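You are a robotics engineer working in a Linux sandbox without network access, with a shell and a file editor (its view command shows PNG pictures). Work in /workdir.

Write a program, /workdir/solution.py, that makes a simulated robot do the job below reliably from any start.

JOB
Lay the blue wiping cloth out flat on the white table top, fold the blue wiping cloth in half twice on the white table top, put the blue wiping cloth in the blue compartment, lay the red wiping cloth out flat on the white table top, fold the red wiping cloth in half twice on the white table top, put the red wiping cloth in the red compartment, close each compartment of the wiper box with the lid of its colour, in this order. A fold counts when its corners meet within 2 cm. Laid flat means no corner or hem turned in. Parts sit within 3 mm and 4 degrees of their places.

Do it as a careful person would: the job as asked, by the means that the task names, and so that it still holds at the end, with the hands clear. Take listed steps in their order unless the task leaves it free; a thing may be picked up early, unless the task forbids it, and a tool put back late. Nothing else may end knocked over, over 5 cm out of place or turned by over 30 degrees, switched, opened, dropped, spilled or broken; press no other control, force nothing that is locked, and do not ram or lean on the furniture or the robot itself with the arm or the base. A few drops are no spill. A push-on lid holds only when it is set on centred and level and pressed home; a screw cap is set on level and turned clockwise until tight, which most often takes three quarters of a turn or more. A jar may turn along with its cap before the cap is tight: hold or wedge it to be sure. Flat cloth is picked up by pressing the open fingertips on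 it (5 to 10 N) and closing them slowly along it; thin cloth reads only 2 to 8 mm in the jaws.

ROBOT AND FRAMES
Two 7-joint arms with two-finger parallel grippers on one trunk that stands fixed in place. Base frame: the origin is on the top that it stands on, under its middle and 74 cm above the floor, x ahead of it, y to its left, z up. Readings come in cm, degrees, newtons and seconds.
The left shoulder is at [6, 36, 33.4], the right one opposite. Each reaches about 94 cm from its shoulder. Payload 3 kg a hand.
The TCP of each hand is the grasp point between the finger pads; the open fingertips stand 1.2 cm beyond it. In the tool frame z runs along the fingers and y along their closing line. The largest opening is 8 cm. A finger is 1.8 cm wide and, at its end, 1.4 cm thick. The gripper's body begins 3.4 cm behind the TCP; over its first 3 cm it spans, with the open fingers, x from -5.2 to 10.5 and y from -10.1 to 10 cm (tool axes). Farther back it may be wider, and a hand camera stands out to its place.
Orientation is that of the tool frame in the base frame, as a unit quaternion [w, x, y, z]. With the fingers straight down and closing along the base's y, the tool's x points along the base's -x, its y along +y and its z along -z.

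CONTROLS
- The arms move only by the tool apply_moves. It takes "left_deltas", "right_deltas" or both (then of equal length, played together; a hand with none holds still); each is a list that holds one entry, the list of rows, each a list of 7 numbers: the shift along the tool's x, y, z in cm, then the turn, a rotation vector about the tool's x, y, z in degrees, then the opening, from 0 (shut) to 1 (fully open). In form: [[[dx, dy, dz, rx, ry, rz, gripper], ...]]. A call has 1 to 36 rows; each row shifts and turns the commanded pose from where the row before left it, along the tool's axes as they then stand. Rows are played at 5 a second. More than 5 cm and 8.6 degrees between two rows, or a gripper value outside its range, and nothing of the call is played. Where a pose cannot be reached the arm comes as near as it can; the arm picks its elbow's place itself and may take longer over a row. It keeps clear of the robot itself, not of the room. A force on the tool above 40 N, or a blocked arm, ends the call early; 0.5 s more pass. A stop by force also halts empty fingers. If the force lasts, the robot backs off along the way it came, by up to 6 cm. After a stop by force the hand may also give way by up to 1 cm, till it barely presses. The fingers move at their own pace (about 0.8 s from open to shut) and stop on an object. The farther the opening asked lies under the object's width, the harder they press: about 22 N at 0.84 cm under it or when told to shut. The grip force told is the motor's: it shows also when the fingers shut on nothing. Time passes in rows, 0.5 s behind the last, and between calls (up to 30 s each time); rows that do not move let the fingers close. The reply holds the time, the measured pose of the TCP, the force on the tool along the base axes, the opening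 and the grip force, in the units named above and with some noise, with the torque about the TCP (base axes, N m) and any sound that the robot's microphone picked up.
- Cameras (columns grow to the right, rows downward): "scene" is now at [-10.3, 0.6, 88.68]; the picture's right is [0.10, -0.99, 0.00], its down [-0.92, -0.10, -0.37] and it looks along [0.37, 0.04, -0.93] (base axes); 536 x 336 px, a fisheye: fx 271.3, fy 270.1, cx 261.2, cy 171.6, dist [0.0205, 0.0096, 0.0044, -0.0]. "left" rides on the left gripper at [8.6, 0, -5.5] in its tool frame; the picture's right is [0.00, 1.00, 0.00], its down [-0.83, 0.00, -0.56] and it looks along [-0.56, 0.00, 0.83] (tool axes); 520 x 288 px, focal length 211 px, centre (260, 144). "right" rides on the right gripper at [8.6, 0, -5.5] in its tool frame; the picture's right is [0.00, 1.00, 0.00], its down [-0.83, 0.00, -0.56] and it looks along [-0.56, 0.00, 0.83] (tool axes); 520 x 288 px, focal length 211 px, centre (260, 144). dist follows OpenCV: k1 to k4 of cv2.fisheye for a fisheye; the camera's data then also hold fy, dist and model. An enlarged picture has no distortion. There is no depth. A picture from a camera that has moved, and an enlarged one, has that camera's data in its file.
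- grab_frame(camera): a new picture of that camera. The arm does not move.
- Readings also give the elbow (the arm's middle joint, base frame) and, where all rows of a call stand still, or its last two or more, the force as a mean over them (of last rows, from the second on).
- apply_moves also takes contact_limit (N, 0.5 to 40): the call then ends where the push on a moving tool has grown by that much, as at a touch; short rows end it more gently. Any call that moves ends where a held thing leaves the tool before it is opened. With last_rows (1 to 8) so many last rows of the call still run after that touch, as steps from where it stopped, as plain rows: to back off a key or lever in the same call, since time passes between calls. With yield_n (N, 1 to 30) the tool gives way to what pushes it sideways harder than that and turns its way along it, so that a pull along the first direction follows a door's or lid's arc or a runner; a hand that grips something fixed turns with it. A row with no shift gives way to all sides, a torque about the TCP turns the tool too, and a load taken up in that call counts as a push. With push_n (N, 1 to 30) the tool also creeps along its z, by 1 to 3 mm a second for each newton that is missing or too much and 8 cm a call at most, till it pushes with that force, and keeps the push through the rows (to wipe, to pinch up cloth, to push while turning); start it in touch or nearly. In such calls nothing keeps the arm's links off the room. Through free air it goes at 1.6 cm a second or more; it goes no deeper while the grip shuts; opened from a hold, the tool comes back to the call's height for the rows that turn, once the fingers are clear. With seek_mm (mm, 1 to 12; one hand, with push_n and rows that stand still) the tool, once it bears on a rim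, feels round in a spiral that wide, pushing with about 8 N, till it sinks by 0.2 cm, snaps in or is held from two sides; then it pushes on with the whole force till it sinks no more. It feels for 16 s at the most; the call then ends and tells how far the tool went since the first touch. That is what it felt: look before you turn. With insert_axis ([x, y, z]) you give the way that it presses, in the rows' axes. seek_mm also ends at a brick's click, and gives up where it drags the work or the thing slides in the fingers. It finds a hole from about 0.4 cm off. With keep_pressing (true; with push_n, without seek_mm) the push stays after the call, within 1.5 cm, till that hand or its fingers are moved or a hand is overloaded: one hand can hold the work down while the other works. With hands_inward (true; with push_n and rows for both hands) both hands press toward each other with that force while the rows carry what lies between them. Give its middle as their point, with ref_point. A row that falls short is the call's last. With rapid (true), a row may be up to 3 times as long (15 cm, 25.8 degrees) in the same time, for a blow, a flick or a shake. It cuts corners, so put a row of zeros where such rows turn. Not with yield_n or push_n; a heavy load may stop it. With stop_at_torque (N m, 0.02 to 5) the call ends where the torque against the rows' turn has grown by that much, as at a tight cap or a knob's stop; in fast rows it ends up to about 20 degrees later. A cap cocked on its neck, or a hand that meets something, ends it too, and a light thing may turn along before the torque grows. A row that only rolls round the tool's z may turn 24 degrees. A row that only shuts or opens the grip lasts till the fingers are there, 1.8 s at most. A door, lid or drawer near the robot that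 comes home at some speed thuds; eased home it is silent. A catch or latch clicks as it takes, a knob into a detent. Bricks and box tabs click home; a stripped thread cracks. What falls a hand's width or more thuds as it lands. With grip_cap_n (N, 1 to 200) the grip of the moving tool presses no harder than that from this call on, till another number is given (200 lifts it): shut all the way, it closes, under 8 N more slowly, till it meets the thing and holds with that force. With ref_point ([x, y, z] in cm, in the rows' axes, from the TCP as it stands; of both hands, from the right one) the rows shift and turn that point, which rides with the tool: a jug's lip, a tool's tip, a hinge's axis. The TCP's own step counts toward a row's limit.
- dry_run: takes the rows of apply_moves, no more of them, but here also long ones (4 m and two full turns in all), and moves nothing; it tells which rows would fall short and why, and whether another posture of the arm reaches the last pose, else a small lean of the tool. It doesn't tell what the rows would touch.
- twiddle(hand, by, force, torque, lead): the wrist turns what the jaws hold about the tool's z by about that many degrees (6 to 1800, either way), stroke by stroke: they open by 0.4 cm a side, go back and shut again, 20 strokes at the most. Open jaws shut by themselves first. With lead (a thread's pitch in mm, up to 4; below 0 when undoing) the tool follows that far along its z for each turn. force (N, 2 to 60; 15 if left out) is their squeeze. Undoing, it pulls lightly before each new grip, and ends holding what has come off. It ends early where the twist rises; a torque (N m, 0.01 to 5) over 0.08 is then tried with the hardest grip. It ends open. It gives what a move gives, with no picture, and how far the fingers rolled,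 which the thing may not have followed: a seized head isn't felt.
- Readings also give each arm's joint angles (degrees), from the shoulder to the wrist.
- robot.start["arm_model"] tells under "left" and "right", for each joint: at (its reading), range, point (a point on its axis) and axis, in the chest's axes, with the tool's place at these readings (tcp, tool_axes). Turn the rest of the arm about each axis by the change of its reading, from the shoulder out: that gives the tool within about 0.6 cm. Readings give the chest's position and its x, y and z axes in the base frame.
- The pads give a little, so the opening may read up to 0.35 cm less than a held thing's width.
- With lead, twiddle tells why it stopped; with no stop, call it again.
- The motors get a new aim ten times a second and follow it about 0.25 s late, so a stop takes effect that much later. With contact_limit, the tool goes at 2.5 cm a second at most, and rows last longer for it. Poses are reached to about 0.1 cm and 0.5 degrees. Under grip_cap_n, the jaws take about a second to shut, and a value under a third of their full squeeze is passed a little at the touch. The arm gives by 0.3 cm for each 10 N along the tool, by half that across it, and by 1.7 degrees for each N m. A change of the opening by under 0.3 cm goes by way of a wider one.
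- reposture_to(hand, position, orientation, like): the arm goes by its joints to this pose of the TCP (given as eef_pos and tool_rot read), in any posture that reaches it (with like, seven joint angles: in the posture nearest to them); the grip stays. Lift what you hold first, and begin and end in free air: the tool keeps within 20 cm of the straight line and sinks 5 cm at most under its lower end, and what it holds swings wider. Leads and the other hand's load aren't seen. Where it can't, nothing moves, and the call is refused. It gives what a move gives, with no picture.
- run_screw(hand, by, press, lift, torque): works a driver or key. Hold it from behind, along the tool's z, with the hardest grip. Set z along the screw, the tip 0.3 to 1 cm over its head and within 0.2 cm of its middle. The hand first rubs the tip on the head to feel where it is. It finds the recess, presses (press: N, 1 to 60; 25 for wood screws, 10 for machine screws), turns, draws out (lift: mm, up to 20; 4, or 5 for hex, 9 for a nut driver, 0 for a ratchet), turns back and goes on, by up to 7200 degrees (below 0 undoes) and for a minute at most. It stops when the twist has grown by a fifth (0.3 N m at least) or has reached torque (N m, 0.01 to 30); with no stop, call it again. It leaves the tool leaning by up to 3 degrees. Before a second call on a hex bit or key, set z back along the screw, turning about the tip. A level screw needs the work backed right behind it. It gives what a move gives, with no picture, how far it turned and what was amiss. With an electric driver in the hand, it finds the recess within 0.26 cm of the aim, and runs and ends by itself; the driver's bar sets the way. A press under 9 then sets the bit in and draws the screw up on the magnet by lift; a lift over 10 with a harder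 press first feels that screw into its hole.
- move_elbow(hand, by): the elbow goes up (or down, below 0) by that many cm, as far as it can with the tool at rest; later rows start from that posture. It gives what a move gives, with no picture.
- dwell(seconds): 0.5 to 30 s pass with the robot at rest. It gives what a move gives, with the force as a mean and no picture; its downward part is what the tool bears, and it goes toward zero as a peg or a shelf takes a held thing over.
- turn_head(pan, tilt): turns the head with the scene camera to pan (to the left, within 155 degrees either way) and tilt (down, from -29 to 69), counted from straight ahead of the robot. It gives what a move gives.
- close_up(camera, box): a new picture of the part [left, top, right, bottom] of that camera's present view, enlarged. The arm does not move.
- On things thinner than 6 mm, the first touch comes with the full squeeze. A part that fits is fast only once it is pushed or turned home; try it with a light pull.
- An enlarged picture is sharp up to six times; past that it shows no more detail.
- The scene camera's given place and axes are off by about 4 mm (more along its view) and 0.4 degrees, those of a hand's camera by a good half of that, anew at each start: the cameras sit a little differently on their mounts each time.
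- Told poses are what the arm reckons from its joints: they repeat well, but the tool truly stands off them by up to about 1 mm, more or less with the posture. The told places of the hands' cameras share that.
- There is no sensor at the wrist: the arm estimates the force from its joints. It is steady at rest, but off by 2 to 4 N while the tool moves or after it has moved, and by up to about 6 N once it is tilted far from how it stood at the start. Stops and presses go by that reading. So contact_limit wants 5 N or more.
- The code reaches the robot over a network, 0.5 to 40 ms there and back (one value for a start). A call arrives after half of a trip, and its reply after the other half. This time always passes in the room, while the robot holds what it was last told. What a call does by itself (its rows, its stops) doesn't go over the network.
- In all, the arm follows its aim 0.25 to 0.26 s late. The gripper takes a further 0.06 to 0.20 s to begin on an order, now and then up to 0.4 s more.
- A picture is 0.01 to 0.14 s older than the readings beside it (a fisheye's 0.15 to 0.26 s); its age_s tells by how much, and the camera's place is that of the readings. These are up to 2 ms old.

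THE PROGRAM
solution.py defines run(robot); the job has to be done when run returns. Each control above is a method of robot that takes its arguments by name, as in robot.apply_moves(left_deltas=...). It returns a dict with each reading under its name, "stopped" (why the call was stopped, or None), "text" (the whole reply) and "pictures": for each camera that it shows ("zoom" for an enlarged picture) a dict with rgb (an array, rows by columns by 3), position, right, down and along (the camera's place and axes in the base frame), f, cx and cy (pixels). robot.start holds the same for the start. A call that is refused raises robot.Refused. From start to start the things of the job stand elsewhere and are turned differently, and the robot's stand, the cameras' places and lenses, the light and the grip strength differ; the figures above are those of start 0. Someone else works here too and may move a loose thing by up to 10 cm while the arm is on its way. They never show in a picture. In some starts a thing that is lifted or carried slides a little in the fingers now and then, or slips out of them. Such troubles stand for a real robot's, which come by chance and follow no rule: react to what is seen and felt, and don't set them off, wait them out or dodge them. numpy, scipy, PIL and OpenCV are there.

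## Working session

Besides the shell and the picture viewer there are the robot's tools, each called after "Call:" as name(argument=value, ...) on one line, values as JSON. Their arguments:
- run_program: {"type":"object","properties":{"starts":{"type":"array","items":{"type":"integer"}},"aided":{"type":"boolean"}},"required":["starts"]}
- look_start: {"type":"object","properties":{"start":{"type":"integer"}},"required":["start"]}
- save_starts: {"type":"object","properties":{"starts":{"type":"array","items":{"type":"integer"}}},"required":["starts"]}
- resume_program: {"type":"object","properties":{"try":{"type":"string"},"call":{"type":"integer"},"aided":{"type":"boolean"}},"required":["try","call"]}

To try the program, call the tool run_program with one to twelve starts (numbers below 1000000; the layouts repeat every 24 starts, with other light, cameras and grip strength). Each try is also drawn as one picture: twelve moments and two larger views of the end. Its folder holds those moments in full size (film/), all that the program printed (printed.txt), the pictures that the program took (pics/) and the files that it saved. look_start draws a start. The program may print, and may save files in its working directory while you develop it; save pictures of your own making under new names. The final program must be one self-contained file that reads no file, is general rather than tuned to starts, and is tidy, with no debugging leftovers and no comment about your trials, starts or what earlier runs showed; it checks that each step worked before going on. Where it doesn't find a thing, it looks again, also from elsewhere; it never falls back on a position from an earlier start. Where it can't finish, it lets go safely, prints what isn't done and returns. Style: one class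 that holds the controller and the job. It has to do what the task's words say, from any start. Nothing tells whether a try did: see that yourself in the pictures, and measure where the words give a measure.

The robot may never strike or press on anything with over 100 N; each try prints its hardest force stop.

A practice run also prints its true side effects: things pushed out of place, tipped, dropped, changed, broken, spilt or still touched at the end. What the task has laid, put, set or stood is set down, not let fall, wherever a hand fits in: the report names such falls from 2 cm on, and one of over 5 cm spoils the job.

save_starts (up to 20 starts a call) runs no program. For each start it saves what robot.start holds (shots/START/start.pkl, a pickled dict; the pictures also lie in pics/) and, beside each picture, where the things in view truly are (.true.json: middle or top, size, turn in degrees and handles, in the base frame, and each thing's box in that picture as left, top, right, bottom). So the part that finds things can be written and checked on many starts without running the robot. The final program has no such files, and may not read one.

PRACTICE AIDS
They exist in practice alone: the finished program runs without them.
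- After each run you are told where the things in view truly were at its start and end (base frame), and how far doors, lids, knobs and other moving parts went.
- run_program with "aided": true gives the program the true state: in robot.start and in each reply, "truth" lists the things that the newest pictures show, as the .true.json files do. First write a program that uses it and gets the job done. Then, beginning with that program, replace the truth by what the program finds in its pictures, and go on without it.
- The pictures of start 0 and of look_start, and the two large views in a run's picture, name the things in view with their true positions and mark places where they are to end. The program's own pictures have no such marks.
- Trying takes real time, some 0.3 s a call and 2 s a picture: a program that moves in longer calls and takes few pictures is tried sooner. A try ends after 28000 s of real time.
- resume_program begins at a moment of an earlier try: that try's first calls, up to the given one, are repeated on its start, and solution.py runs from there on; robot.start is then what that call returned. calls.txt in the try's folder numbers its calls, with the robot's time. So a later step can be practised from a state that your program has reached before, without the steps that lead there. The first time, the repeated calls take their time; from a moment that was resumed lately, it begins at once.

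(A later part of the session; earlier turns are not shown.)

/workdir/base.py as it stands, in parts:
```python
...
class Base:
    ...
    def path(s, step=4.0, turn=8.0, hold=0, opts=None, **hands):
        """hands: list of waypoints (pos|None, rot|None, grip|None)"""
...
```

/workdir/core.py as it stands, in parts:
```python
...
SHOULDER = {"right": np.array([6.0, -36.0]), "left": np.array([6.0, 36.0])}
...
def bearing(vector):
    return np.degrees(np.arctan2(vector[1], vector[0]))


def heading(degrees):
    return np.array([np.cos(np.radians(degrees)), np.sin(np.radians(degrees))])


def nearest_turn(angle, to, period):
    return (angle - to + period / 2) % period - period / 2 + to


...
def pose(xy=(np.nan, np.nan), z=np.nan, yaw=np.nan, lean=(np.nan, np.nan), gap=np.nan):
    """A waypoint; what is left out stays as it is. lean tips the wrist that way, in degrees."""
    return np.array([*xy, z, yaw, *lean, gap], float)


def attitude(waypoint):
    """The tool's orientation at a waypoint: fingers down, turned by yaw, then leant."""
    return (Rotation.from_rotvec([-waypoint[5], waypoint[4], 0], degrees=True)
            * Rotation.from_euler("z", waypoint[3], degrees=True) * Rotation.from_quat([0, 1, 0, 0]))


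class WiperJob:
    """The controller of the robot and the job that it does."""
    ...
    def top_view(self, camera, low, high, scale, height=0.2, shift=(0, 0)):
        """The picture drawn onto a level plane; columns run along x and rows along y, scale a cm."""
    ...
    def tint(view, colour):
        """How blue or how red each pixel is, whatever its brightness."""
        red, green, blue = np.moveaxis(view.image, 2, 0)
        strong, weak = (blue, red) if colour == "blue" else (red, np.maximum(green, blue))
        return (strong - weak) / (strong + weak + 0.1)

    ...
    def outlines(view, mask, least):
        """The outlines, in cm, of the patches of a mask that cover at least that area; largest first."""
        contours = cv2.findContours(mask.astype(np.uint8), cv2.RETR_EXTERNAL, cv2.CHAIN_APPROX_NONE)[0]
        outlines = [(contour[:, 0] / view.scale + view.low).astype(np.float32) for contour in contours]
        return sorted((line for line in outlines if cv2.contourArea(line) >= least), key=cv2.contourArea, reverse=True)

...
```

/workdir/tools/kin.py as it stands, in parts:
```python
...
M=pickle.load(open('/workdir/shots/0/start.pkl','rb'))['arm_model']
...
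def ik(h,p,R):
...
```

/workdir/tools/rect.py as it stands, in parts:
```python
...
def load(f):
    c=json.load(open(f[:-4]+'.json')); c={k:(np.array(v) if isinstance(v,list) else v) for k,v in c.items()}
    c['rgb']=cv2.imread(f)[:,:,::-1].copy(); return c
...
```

View /workdir/view/a.png

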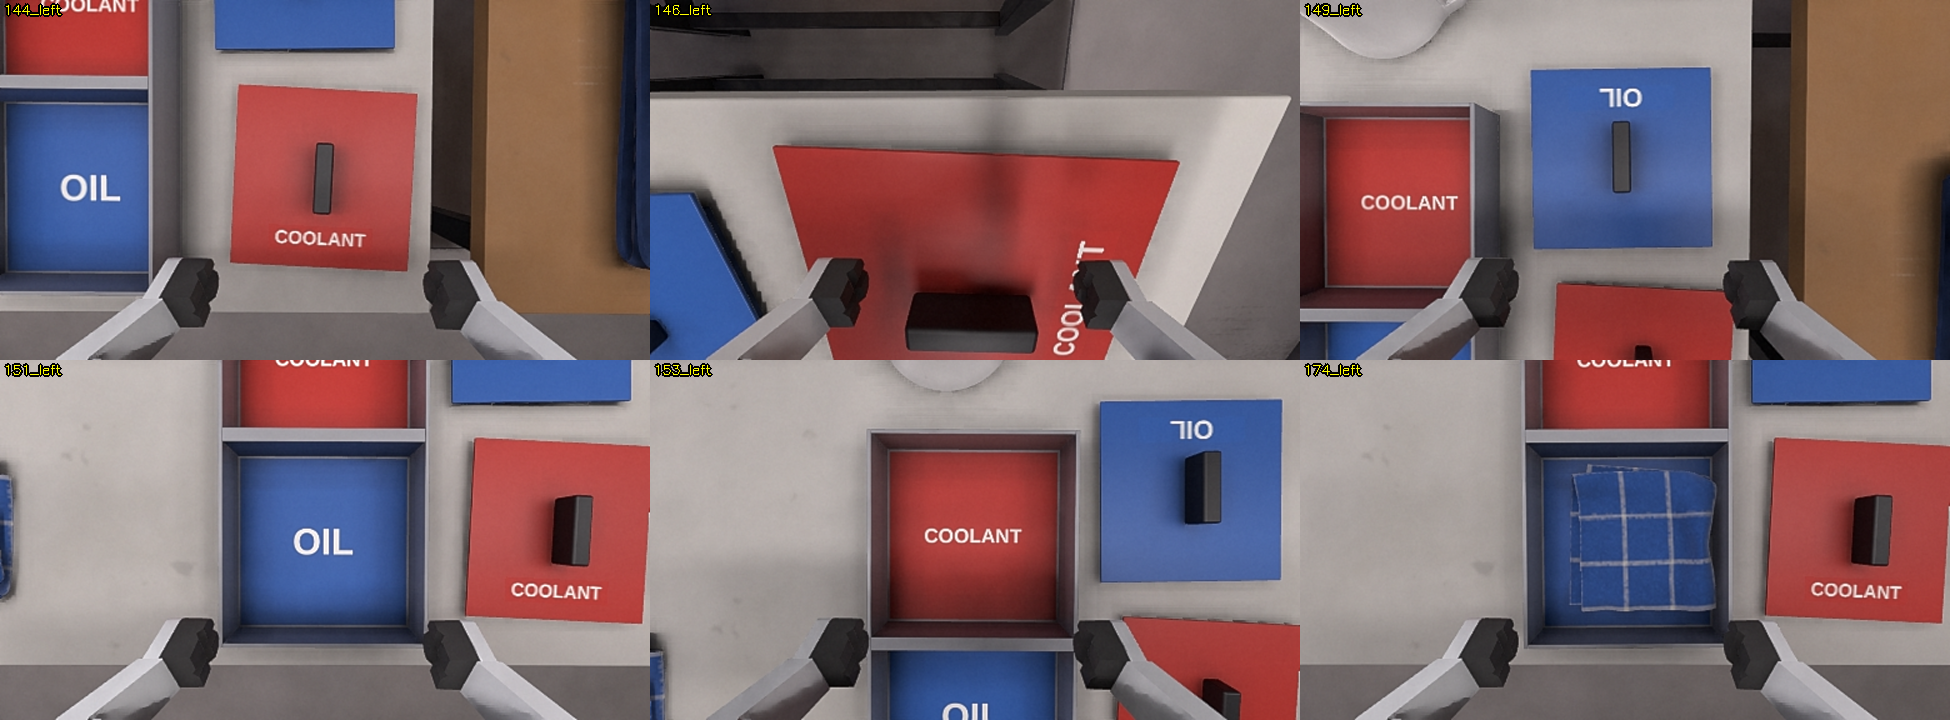

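View /workdir/start0/pics/000_scene.png

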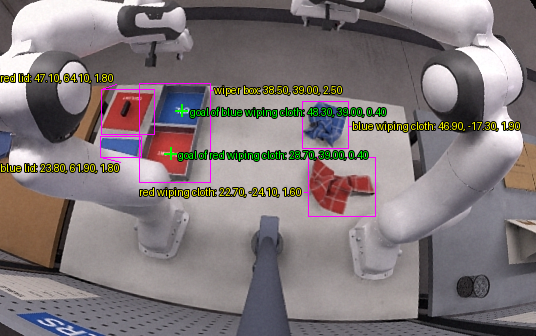

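```bash
cd /workdir && python3 - <<'E'
import json
for t in json.load(open('shots/0/pics/000_scene.true.json')) if isinstance(json.load(open('shots/0/pics/000_scene.true.json')),list) else json.load(open('shots/0/pics/000_scene.true.json')).values():
    print(t)
for s in range(24):
    T=json.load(open(f'shots/{s}/pics/000_scene.true.json'))
    T={t['name']:t for t in (T if isinstance(T,list) else T['things'])}
    print(s,[(n,T[n]['centre'],T[n].get('yaw',T[n].get('turn'))) for n in ('wiper box','blue lid','red lid') if n in T])
E
cat tools/kin.py | head -60; cat tools/rect.py | head -40
```

```text
0.0
[{'name': 'blue wiping cloth', 'centre': [46.9, -17.3, 1.9], 'corners': [[37.0, -20.7, 0.6], [54.9, -27.2, 0.1], [57.8, -15.1, 1.0], [42.6, -9.3, 1.6]], 'top_z': 5.8, 'own_corners': [[46.6, -18.5, 0.1], [41.3, -10.6, 3.7], [46.6, -20.6, 1.6], [55.2, -24.3, 0.1]], 'lies_open': 0.28, 'box': [302, 101, 348, 148]}, {'name': 'white table top', 'top': [19.5, 11.0, 0.0], 'size': [128.0, 83.0], 'yaw': 90.0}, {'name': 'blue compartment', 'top': [48.3, 39.0, 0.4], 'size': [18.4, 18.4], 'yaw': 90.0}, {'name': 'red wiping cloth', 'centre': [22.7, -24.1, 1.6], 'corners': [[12.3, -24.8, 0.1], [25.6, -34.0, 1.6], [32.9, -14.7, 0.9], [20.4, -12.2, 2.6]], 'top_z': 5.1, 'own_corners': [[20.0, -35.4, 0.1], [25.0, -26.3, 0.1], [32.9, -14.7, 0.9], [12.3, -24.8, 0.1]], 'lies_open': 0.31, 'box': [308, 157, 375, 216]}, {'name': 'red compartment', 'top': [28.7, 39.0, 0.4], 'size': [18.4, 18.4], 'yaw': 90.0}, {'name': 'blue lid', 'centre': [23.8, 61.9, 1.8], 'size': [19.0, 19.0, 3.6], 'yaw': -89.0, 'tilt': 0, 'foot_top_z': [0.0, 3.6], 'box': [100, 136, 141, 157]}, {'name': 'red lid', 'centre': [47.1, 64.1, 1.8], 'size': [19.0, 19.0, 3.6], 'yaw': 87.0, 'tilt': 0, 'foot_top_z': [0.0, 3.6], 'box':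 [101, 89, 154, 134]}, {'name': 'wiper box', 'centre': [38.5, 39.0, 2.5], 'size': [19.2, 38.8, 5.0], 'yaw': 90.0, 'tilt': 0, 'foot_top_z': [0.0, 5.0], 'box': [139, 83, 210, 182]}]
0 [('wiper box', [38.5, 39.0, 2.5], 90.0), ('blue lid', [23.8, 61.9, 1.8], -89.0), ('red lid', [47.1, 64.1, 1.8], 87.0)]
1 [('wiper box', [38.5, 39.0, 2.5], 90.0), ('blue lid', [25.6, 62.5, 1.8], 88.0), ('red lid', [50.6, 64.0, 1.8], 90.0)]
2 [('blue lid', [22.4, 62.9, 1.8], -64.0), ('red lid', [49.1, 63.2, 1.8], 92.0)]
3 [('blue lid', [14.7, 65.6, 1.8], 129.0), ('red lid', [48.7, 61.6, 1.8], 94.0)]
4 [('blue lid', [15.4, 62.7, 1.8], 20.0), ('red lid', [43.3, 73.7, 1.8], -37.0)]
5 [('blue lid', [17.1, 61.6, 1.8], 88.0), ('red lid', [49.9, 61.5, 1.8], -95.0)]
6 [('wiper box', [38.5, 39.0, 2.5], 90.0), ('blue lid', [24.6, 59.7, 1.8], 90.0), ('red lid', [47.2, 62.6, 1.8], 76.0)]
7 [('blue lid', [17.5, 63.5, 1.8], -13.0), ('red lid', [49.3, 62.2, 1.8], 87.0)]
8 [('blue lid', [18.5, 61.5, 1.8], 81.0), ('red lid', [43.3, 61.5, 1.8], 79.0)]
9 [('blue lid', [18.3, 61.2, 1.8], 174.0), ('red lid', [42.7, 61.8, 1.8], 80.0)]
10 [('blue lid', [19.7, 62.1, 1.8], -173.0), ('red lid', [47.7, 71.6, 1.8], -130.0)]
11 [('blue lid', [23.4, 62.2, 1.8], -101.0), ('red lid', [47.6, 62.0, 1.8], 0.0)]
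12 [('blue lid', [17.4, 62.9, 1.8], 95.0), ('red lid', [45.8, 62.6, 1.8], -177.0)]
13 [('blue lid', [21.9, 66.2, 1.8], 110.0), ('red lid', [47.4, 64.4, 1.8], 88.0)]
14 [('wiper box', [38.5, 39.0, 2.5], 90.0), ('blue lid', [22.4, 63.8, 1.8], 88.0), ('red lid', [49.8, 63.8, 1.8], 89.0)]
15 [('wiper box', [38.5, 39.0, 2.5], 90.0), ('blue lid', [25.4, 62.7, 1.8], 0.0), ('red lid', [48.9, 63.7, 1.8], 97.0)]
16 [('blue lid', [18.9, 64.5, 1.8], 89.0), ('red lid', [43.0, 61.5, 1.8], 85.0)]
17 [('wiper box', [38.5, 39.0, 2.5], 90.0), ('blue lid', [25.1, 63.9, 1.8], 89.0), ('red lid', [48.6, 61.1, 1.8], 90.0)]
18 [('blue lid', [21.3, 57.2, 1.8], 71.0), ('red lid', [48.8, 57.0, 1.8], 89.0)]
19 [('blue lid', [18.1, 62.4, 1.8], 21.0), ('red lid', [45.5, 63.0, 1.8], 95.0)]
20 [('wiper box', [38.5, 39.0, 2.5], 90.0), ('blue lid', [22.6, 61.0, 1.8], 98.0), ('red lid', [46.4, 63.3, 1.8], 90.0)]
21 [('blue lid', [18.7, 60.3, 1.8], -177.0), ('red lid', [47.9, 62.3, 1.8], 180.0)]
22 [('blue lid', [17.0, 62.0, 1.8], -8.0), ('red lid', [42.8, 62.0, 1.8], 96.0)]
23 [('blue lid', [22.3, 62.6, 1.8], -103.0), ('red lid', [45.6, 61.1, 1.8], 93.0)]
import pickle, numpy as np
from scipy.spatial.transform import Rotation as Rot
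from scipy.optimize import least_squares
M=pickle.load(open('/workdir/shots/0/start.pkl','rb'))['arm_model']
def down(yaw=0.0, tilt=0.0):
    return Rot.from_euler('z', yaw, degrees=True) * Rot.from_quat([0, 1, 0, 0]) * Rot.from_euler('y', tilt, degrees=True)
def fk(h,q):
    m=M[h]; R=np.eye(3); t=np.zeros(3); pts=[]
    for a,p,ax,qq in zip(m['at'],m['point'],m['axis'],q):
        pts.append(R@p+t+[0,0,33.4])
        Q=Rot.from_rotvec(np.array(ax)*np.radians(qq-a)).as_matrix()
        t=R@(p-Q@p)+t; R=R@Q
    return R@m['tcp']+t+[0,0,33.4], R@np.array(m['tool_axes']).T, np.array(pts)
def ik(h,p,R):
    m=M[h]; lo,hi=np.array(m['range']).T; lo=lo.copy(); hi=hi.copy(); lo[6]=-400; hi[6]=400
    sg=1 if h=='right' else -1
    az=np.degrees(np.arctan2(p[1]+36*sg,p[0]-6))
    x=R.apply([0,1,0]); yaw=np.degrees(np.arctan2(x[1],x[0]))-90
    q7=(sg*(az-yaw)+45+180)%360-180-45
    def f(q):
        a,B,_=fk(h,q)
        return np.r_[a-p,Rot.from_matrix(B@R.as_matrix().T).as_rotvec(degrees=True),0.003*q[2]]
    r=least_squares(f,[sg*az,10,0,135,0,40,q7],bounds=(lo,hi))
    return r.x,np.abs(r.fun[:6]).max(),fk(h,r.x)[2]
if __name__=='__main__':
    np.set_printoptions(precision=0,suppress=True)
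    for z in (1.5,7,15,30,48):
        for r in (18,23,28,33,38,76,80):
            print(z,r,end=': ')
            for t in ((0,15,25,35) if r<50 else (0,-15)):
                q,e,P=ik('right',np.array([6+r,-36,z]),down(0,t))
                print('t%d'%t,q[[1,2,3,5]],'x%.0f'%P[2][0],'X' if e>.1 else '',end=' | ')
            print()
import sys; sys.path.insert(0,'/workdir')
from base import *
def load(f):
    c=json.load(open(f[:-4]+'.json')); c={k:(np.array(v) if isinstance(v,list) else v) for k,v in c.items()}
    c['rgb']=cv2.imread(f)[:,:,::-1].copy(); return c
def rect(c,cx,cy,half,res,z=0.2):
    g=(np.arange(int(2*half*res))+.5)/res-half
    X,Y=np.meshgrid(cx-g,cy-g,indexing='ij')
    uv=project(c,np.stack([X,Y,np.full_like(X,z)],-1)).astype(np.float32)
    return cv2.remap(c['rgb'],uv[...,0],uv[...,1],cv2.INTER_CUBIC)
if __name__=='__main__':
    a=rect(load('/workdir/runs/007_start6/pics/047_zoom.png'),40,0,20,20)
    b=rect(load('/workdir/runs/004_start6/pics/017_zoom.png'),43,-3,20,20)
    for im in (a,b):
        for k in range(0,800,100): im[k,:12]=0; im[:12,k]=0
    cv2.imwrite('/workdir/view/a.png',np.hstack([a,b])[:,:,::-1])
```

```bash
cd /workdir && cat > tools/off.py <<'E'
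import sys; sys.path.insert(0,'/workdir')
import json, importlib, core
from core import *
def load(f):
    c=json.load(open(f[:-4]+'.json')); c={k:(np.array(v) if isinstance(v,list) else v) for k,v in c.items()}
    c['rgb']=cv2.imread(f)[:,:,::-1].copy(); return c
J=WiperJob.__new__(WiperJob); J.scene_shift=np.zeros(2); J.box_side=29.4; J.table_end=62; J.lane=-1.6
def show(view): return np.clip(view.image*190,0,255).astype(np.uint8)[:,:,::-1].copy()
def up(im): return np.ascontiguousarray(im.transpose(1,0,2)[::-1,::-1])
E
python3 - <<'E'
import sys; sys.path.insert(0,'tools')
from off import *
for n,col in ((144,'red'),(149,'blue'),(153,'blue')):
    c=load(f'runs/024_start0/pics/{n}_left.png')
    for h in (0.4,0.8,1.0,1.2):
        v=J.top_view(c,(10,50),(60,78),20,height=h)
        t=J.tint(v,col); 
        o=J.outlines(v,t>0.25,200)[0]
        print(n,h,np.round(np.hstack(cv2.minAreaRect(o)),2),np.sqrt(cv2.contourArea(o)))
ims=[]
for n,cx in ((151,48.3),(153,28.7),(174,48.3)):
    c=load(f'runs/024_start0/pics/{n}_left.png'); print(c['position'])
    v=J.top_view(c,(cx-13,26),(cx+13,52),24,height=5)
    ims.append(up(show(v))[:620,:620])
cv2.imwrite('view/a.png',np.hstack(ims))
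E
```

```text
144 0.4 [47.08 63.91 19.46 19.46 87.03] 19.346802022873383
144 0.8 [47.07 63.92 19.18 19.2  87.04] 19.07943930008059
144 1.0 [47.07 63.9  19.05 19.06 86.93] 18.943897245986882
144 1.2 [47.07 63.9  18.92 18.92 86.99] 18.80791066102829
149 0.4 [23.78 61.71 19.46 19.48  0.63] 19.358944624088043
149 0.8 [23.82 61.73 19.19 19.22  0.62] 19.088674876235448
149 1.0 [23.83 61.72 19.05 19.08  0.67] 18.949241028762614
149 1.2 [23.84 61.74 18.93 18.93  0.68] 18.810900835650834
153 0.4 [23.81 62.56 19.54 19.76  0.54] 19.54248509706997
153 0.8 [23.86 62.22 19.26 19.49  0.43] 19.269535869023173
153 1.0 [23.9  62.04 19.14 19.33  0.35] 19.13596120424689
153 1.2 [23.93 61.89 18.98 19.2   0.52] 18.99654575934243
[47.88 38.79 29.26]
[28.78 38.98 29.12]
[47.89 38.79 29.34]
```

View /workdir/view/a.png

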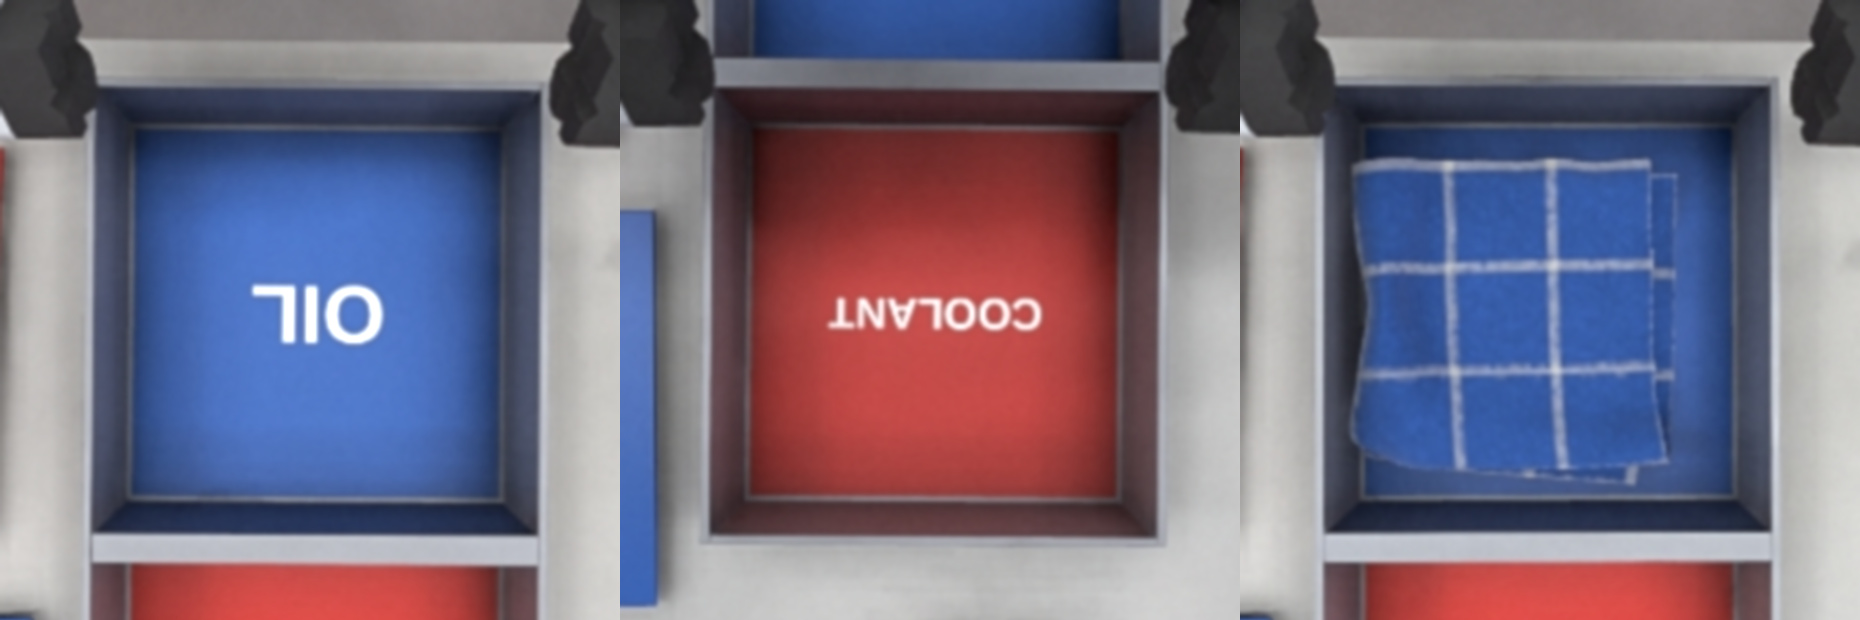

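```bash
cd /workdir && python3 - <<'E'
import sys,json; sys.path.insert(0,'tools')
from off import *
from kin import *
np.set_printoptions(precision=0,suppress=True,linewidth=200)
print(np.array(M['left']['range']).T)
def tr(xy,z,yaw,lean):
    q,e,P=ik('left',np.r_[xy,z],attitude(pose(xy,z,yaw,lean))); return q,e,P
for s in range(24):
    T={t['name']:t for t in json.load(open(f'shots/{s}/pics/000_scene.true.json'))['things']}
    t=T['blue lid']; xy=np.array(t['centre'][:2]); out=xy-SHOULDER['left']
    yaw=nearest_turn(t['yaw']-90,bearing(out),180)
    print(s,xy,'r%.0f az%.0f yaw%.0f'%(np.linalg.norm(out),bearing(out),yaw),end=' ')
    for l in (0,12,24):
        q,e,P=tr(xy,2.7,yaw,l*heading(yaw)); print(q[[2,3,4,5,6]],'X' if e>.1 else ' ',end='')
    print()
for l in (10,15,20,25,30):
    for z in (7,14): print(l,z,tr(np.array([28.7,39]),z,0,(l,0))[:2])
for yaw in (-180,-90,0,90,180): print(yaw,tr(np.array([48.3,39])+4*heading(yaw),21,yaw,34*heading(yaw))[:2])
E
```

```text
[[-164.  -99. -164.    6. -164.  -33. -209.]
 [ 164.   99.  164.  174.  164.  179.  119.]]
0 [24. 62.] r31 az56 yaw1 [  0. 165.  43.  -0. -86.]  [ -0. 161. -42.  15. -17.]  [ -0. 156. -39.  30. -14.]  
1 [26. 62.] r33 az54 yaw-2 [ -0. 165.  15.  -0. -66.]  [ -0. 159. -39.  16. -20.]  [ -0. 154. -38.  31. -15.]  
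2 [22. 63.] r32 az59 yaw26 [  0. 165.  42.  -0. -63.]  [ -0. 161. -24.  17. -11.]  [ -0. 154. -22.  33.  -9.]  
3 [15. 66.] r31 az74 yaw39 [  0. 165.  49.  -0. -71.]  [ -0. 162. -27.  16. -10.]  [ -0. 156. -24.  32.  -9.]  
4 [15. 63.] r28 az71 yaw110 [ -0. 165.  72.  -0. -16.]  [ -0. 166.  36.  14.   8.]  [ -0. 160.  29.  30.   8.]  
5 [17. 62.] r28 az67 yaw-2 [   0.  165.   76.   -0. -126.]  [ -0. 165. -63.  13. -13.]  [ -0. 162. -56.  27. -11.]  
6 [25. 60.] r30 az52 yaw0 [  0. 165.  57.  -0. -94.]  [ -0. 163. -43.  15. -14.]  [  0. 158. -38.  30. -12.]  
7 [18. 64.] r30 az67 yaw77 [  0. 165.  60.  -0. -35.]  [ -0. 164.   8.  16.   3.]  [ -0. 156.   7.  33.   3.]  
8 [18. 62.] r28 az64 yaw-9 [   0.  165.   72.   -0. -127.]  [ -0. 164. -65.  13. -15.]  [ -0. 162. -60.  26. -12.]  
9 [18. 61.] r28 az64 yaw84 [  0. 165.  74.  -0. -37.]  [ -0. 167.  19.  14.   3.]  [ -0. 160.  15.  31.   4.]  
10 [20. 62.] r29 az62 yaw97 [ -0. 165.  63.  -0. -13.]  [ -0. 164.  29.  15.   8.]  [  0. 158.  25.  31.   8.]  
11 [23. 62.] r31 az56 yaw-11 [  0. 165.  42.  -0. -99.]  [ -0. 161. -52.  14. -20.]  [ -0. 157. -50.  28. -16.]  
12 [17. 63.] r29 az67 yaw5 [   0.  165.   65.   -0. -111.]  [ -0. 164. -54.  14. -14.]  [ -0. 160. -48.  28. -12.]  
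13 [22. 66.] r34 az62 yaw20 [ -0. 163.  -0.   1. -42.]  [ -0. 157. -27.  18. -17.]  [ -0. 151. -27.  34. -13.]  
14 [22. 64.] r32 az59 yaw-2 [ -0. 165.  30.  -0. -84.]  [ -0. 160. -45.  15. -20.]  [ -0. 156. -44.  30. -16.]  
15 [25. 63.] r33 az54 yaw90 [ -0. 165.  13.  -0.  27.]  [  0. 159.  25.  18.  13.]  [  0. 152.  24.  34.  11.]  
16 [19. 64.] r31 az66 yaw-1 [   0.  165.   44.   -0. -100.]  [ -0. 161. -52.  14. -20.]  [ -0. 157. -50.  28. -15.]  
17 [25. 64.] r34 az56 yaw-1 [ -0. 164.  -0.   1. -56.]  [ -0. 158. -38.  17. -21.]  [ -0. 153. -39.  31. -16.]  
18 [21. 57.] r26 az54 yaw-19 [   0.  165.   88.   -0. -142.]  [ -0. 167. -72.  12. -10.]  [ -0. 165. -63.  26.  -9.]  
19 [18. 62.] r29 az65 yaw111 [ -0. 165.  66.  -0.  -5.]  [ -0. 165.  40.  14.  10.]  [ -0. 159.  34.  30.  10.]  
20 [23. 61.] r30 az56 yaw8 [  0. 165.  58.  -0. -92.]  [ -0. 163. -40.  15. -13.]  [  0. 158. -35.  30. -11.]  
21 [19. 60.] r27 az62 yaw93 [ -0. 165.  79.  -0. -30.]  [ -0. 167.  30.  14.   4.]  [ -0. 161.  23.  30.   6.]  
22 [17. 62.] r28 az67 yaw82 [  0. 165.  73.  -0. -41.]  [ -0. 167.  14.  14.   3.]  [ -0. 159.  11.  31.   3.]  
23 [22. 63.] r31 az59 yaw-13 [   0.  165.   45.   -0. -105.]  [ -0. 161. -56.  14. -21.]  [ -0. 158. -55.  28. -16.]  
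10 7 (array([-130.,   99.,   75.,  172., -100.,  104.,   43.]), np.float64(0.001733875474954516))
10 14 (array([ 46., -64., -75., 174., -66.,  73.,  37.]), np.float64(0.006363539331491808))
15 7 (array([ 55., -14., -74., 174., -37.,  30.,  18.]), np.float64(0.00884090462941245))
15 14 (array([ 34., -37., -54., 174., -39.,  54.,  21.]), np.float64(0.007909518980543595))
20 7 (array([ -7.,  -4.,   0., 173.,  -5.,  31.,  -3.]), np.float64(1.4210854715202004e-14))
20 14 (array([ -6., -23.,  -0., 173.,  -3.,  50.,  -4.]), np.float64(2.1316282072803006e-14))
25 7 (array([ -6.,  -2.,   0., 169.,  -4.,  37.,  -2.]), np.float64(5.893813929774967e-14))
25 14 (array([ -6., -19.,  -0., 169.,  -3.,  54.,  -4.]), np.float64(1.7564628539083927e-13))
30 7 (array([ -6.,   1.,   0., 166.,  -4.,  43.,  -2.]), np.float64(7.144507208067807e-12))
30 14 (array([ -6., -15.,  -0., 166.,  -3.,  59.,  -3.]), np.float64(9.95875243043021e-12))
-180 (array([  25.,  -19.,  -19.,  174.,   43.,  -13., -219.]), np.float64(0.00180562669931561))
-90 (array([ 12.,  -5.,  -0., 145., -41.,  56., -49.]), np.float64(1.1425251978631782e-12))
0 (array([ -3.,  15.,  -0., 116.,  -2.,  83.,  -2.]), np.float64(4.192202140984591e-13))
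90 (array([-20.,  -2.,   0., 141.,  37.,  60.,  45.]), np.float64(1.4352963262354024e-12))
180 (array([  25.,  -19.,  -19.,  174.,   43.,  -13., -219.]), np.float64(0.0018056292368200388))
```

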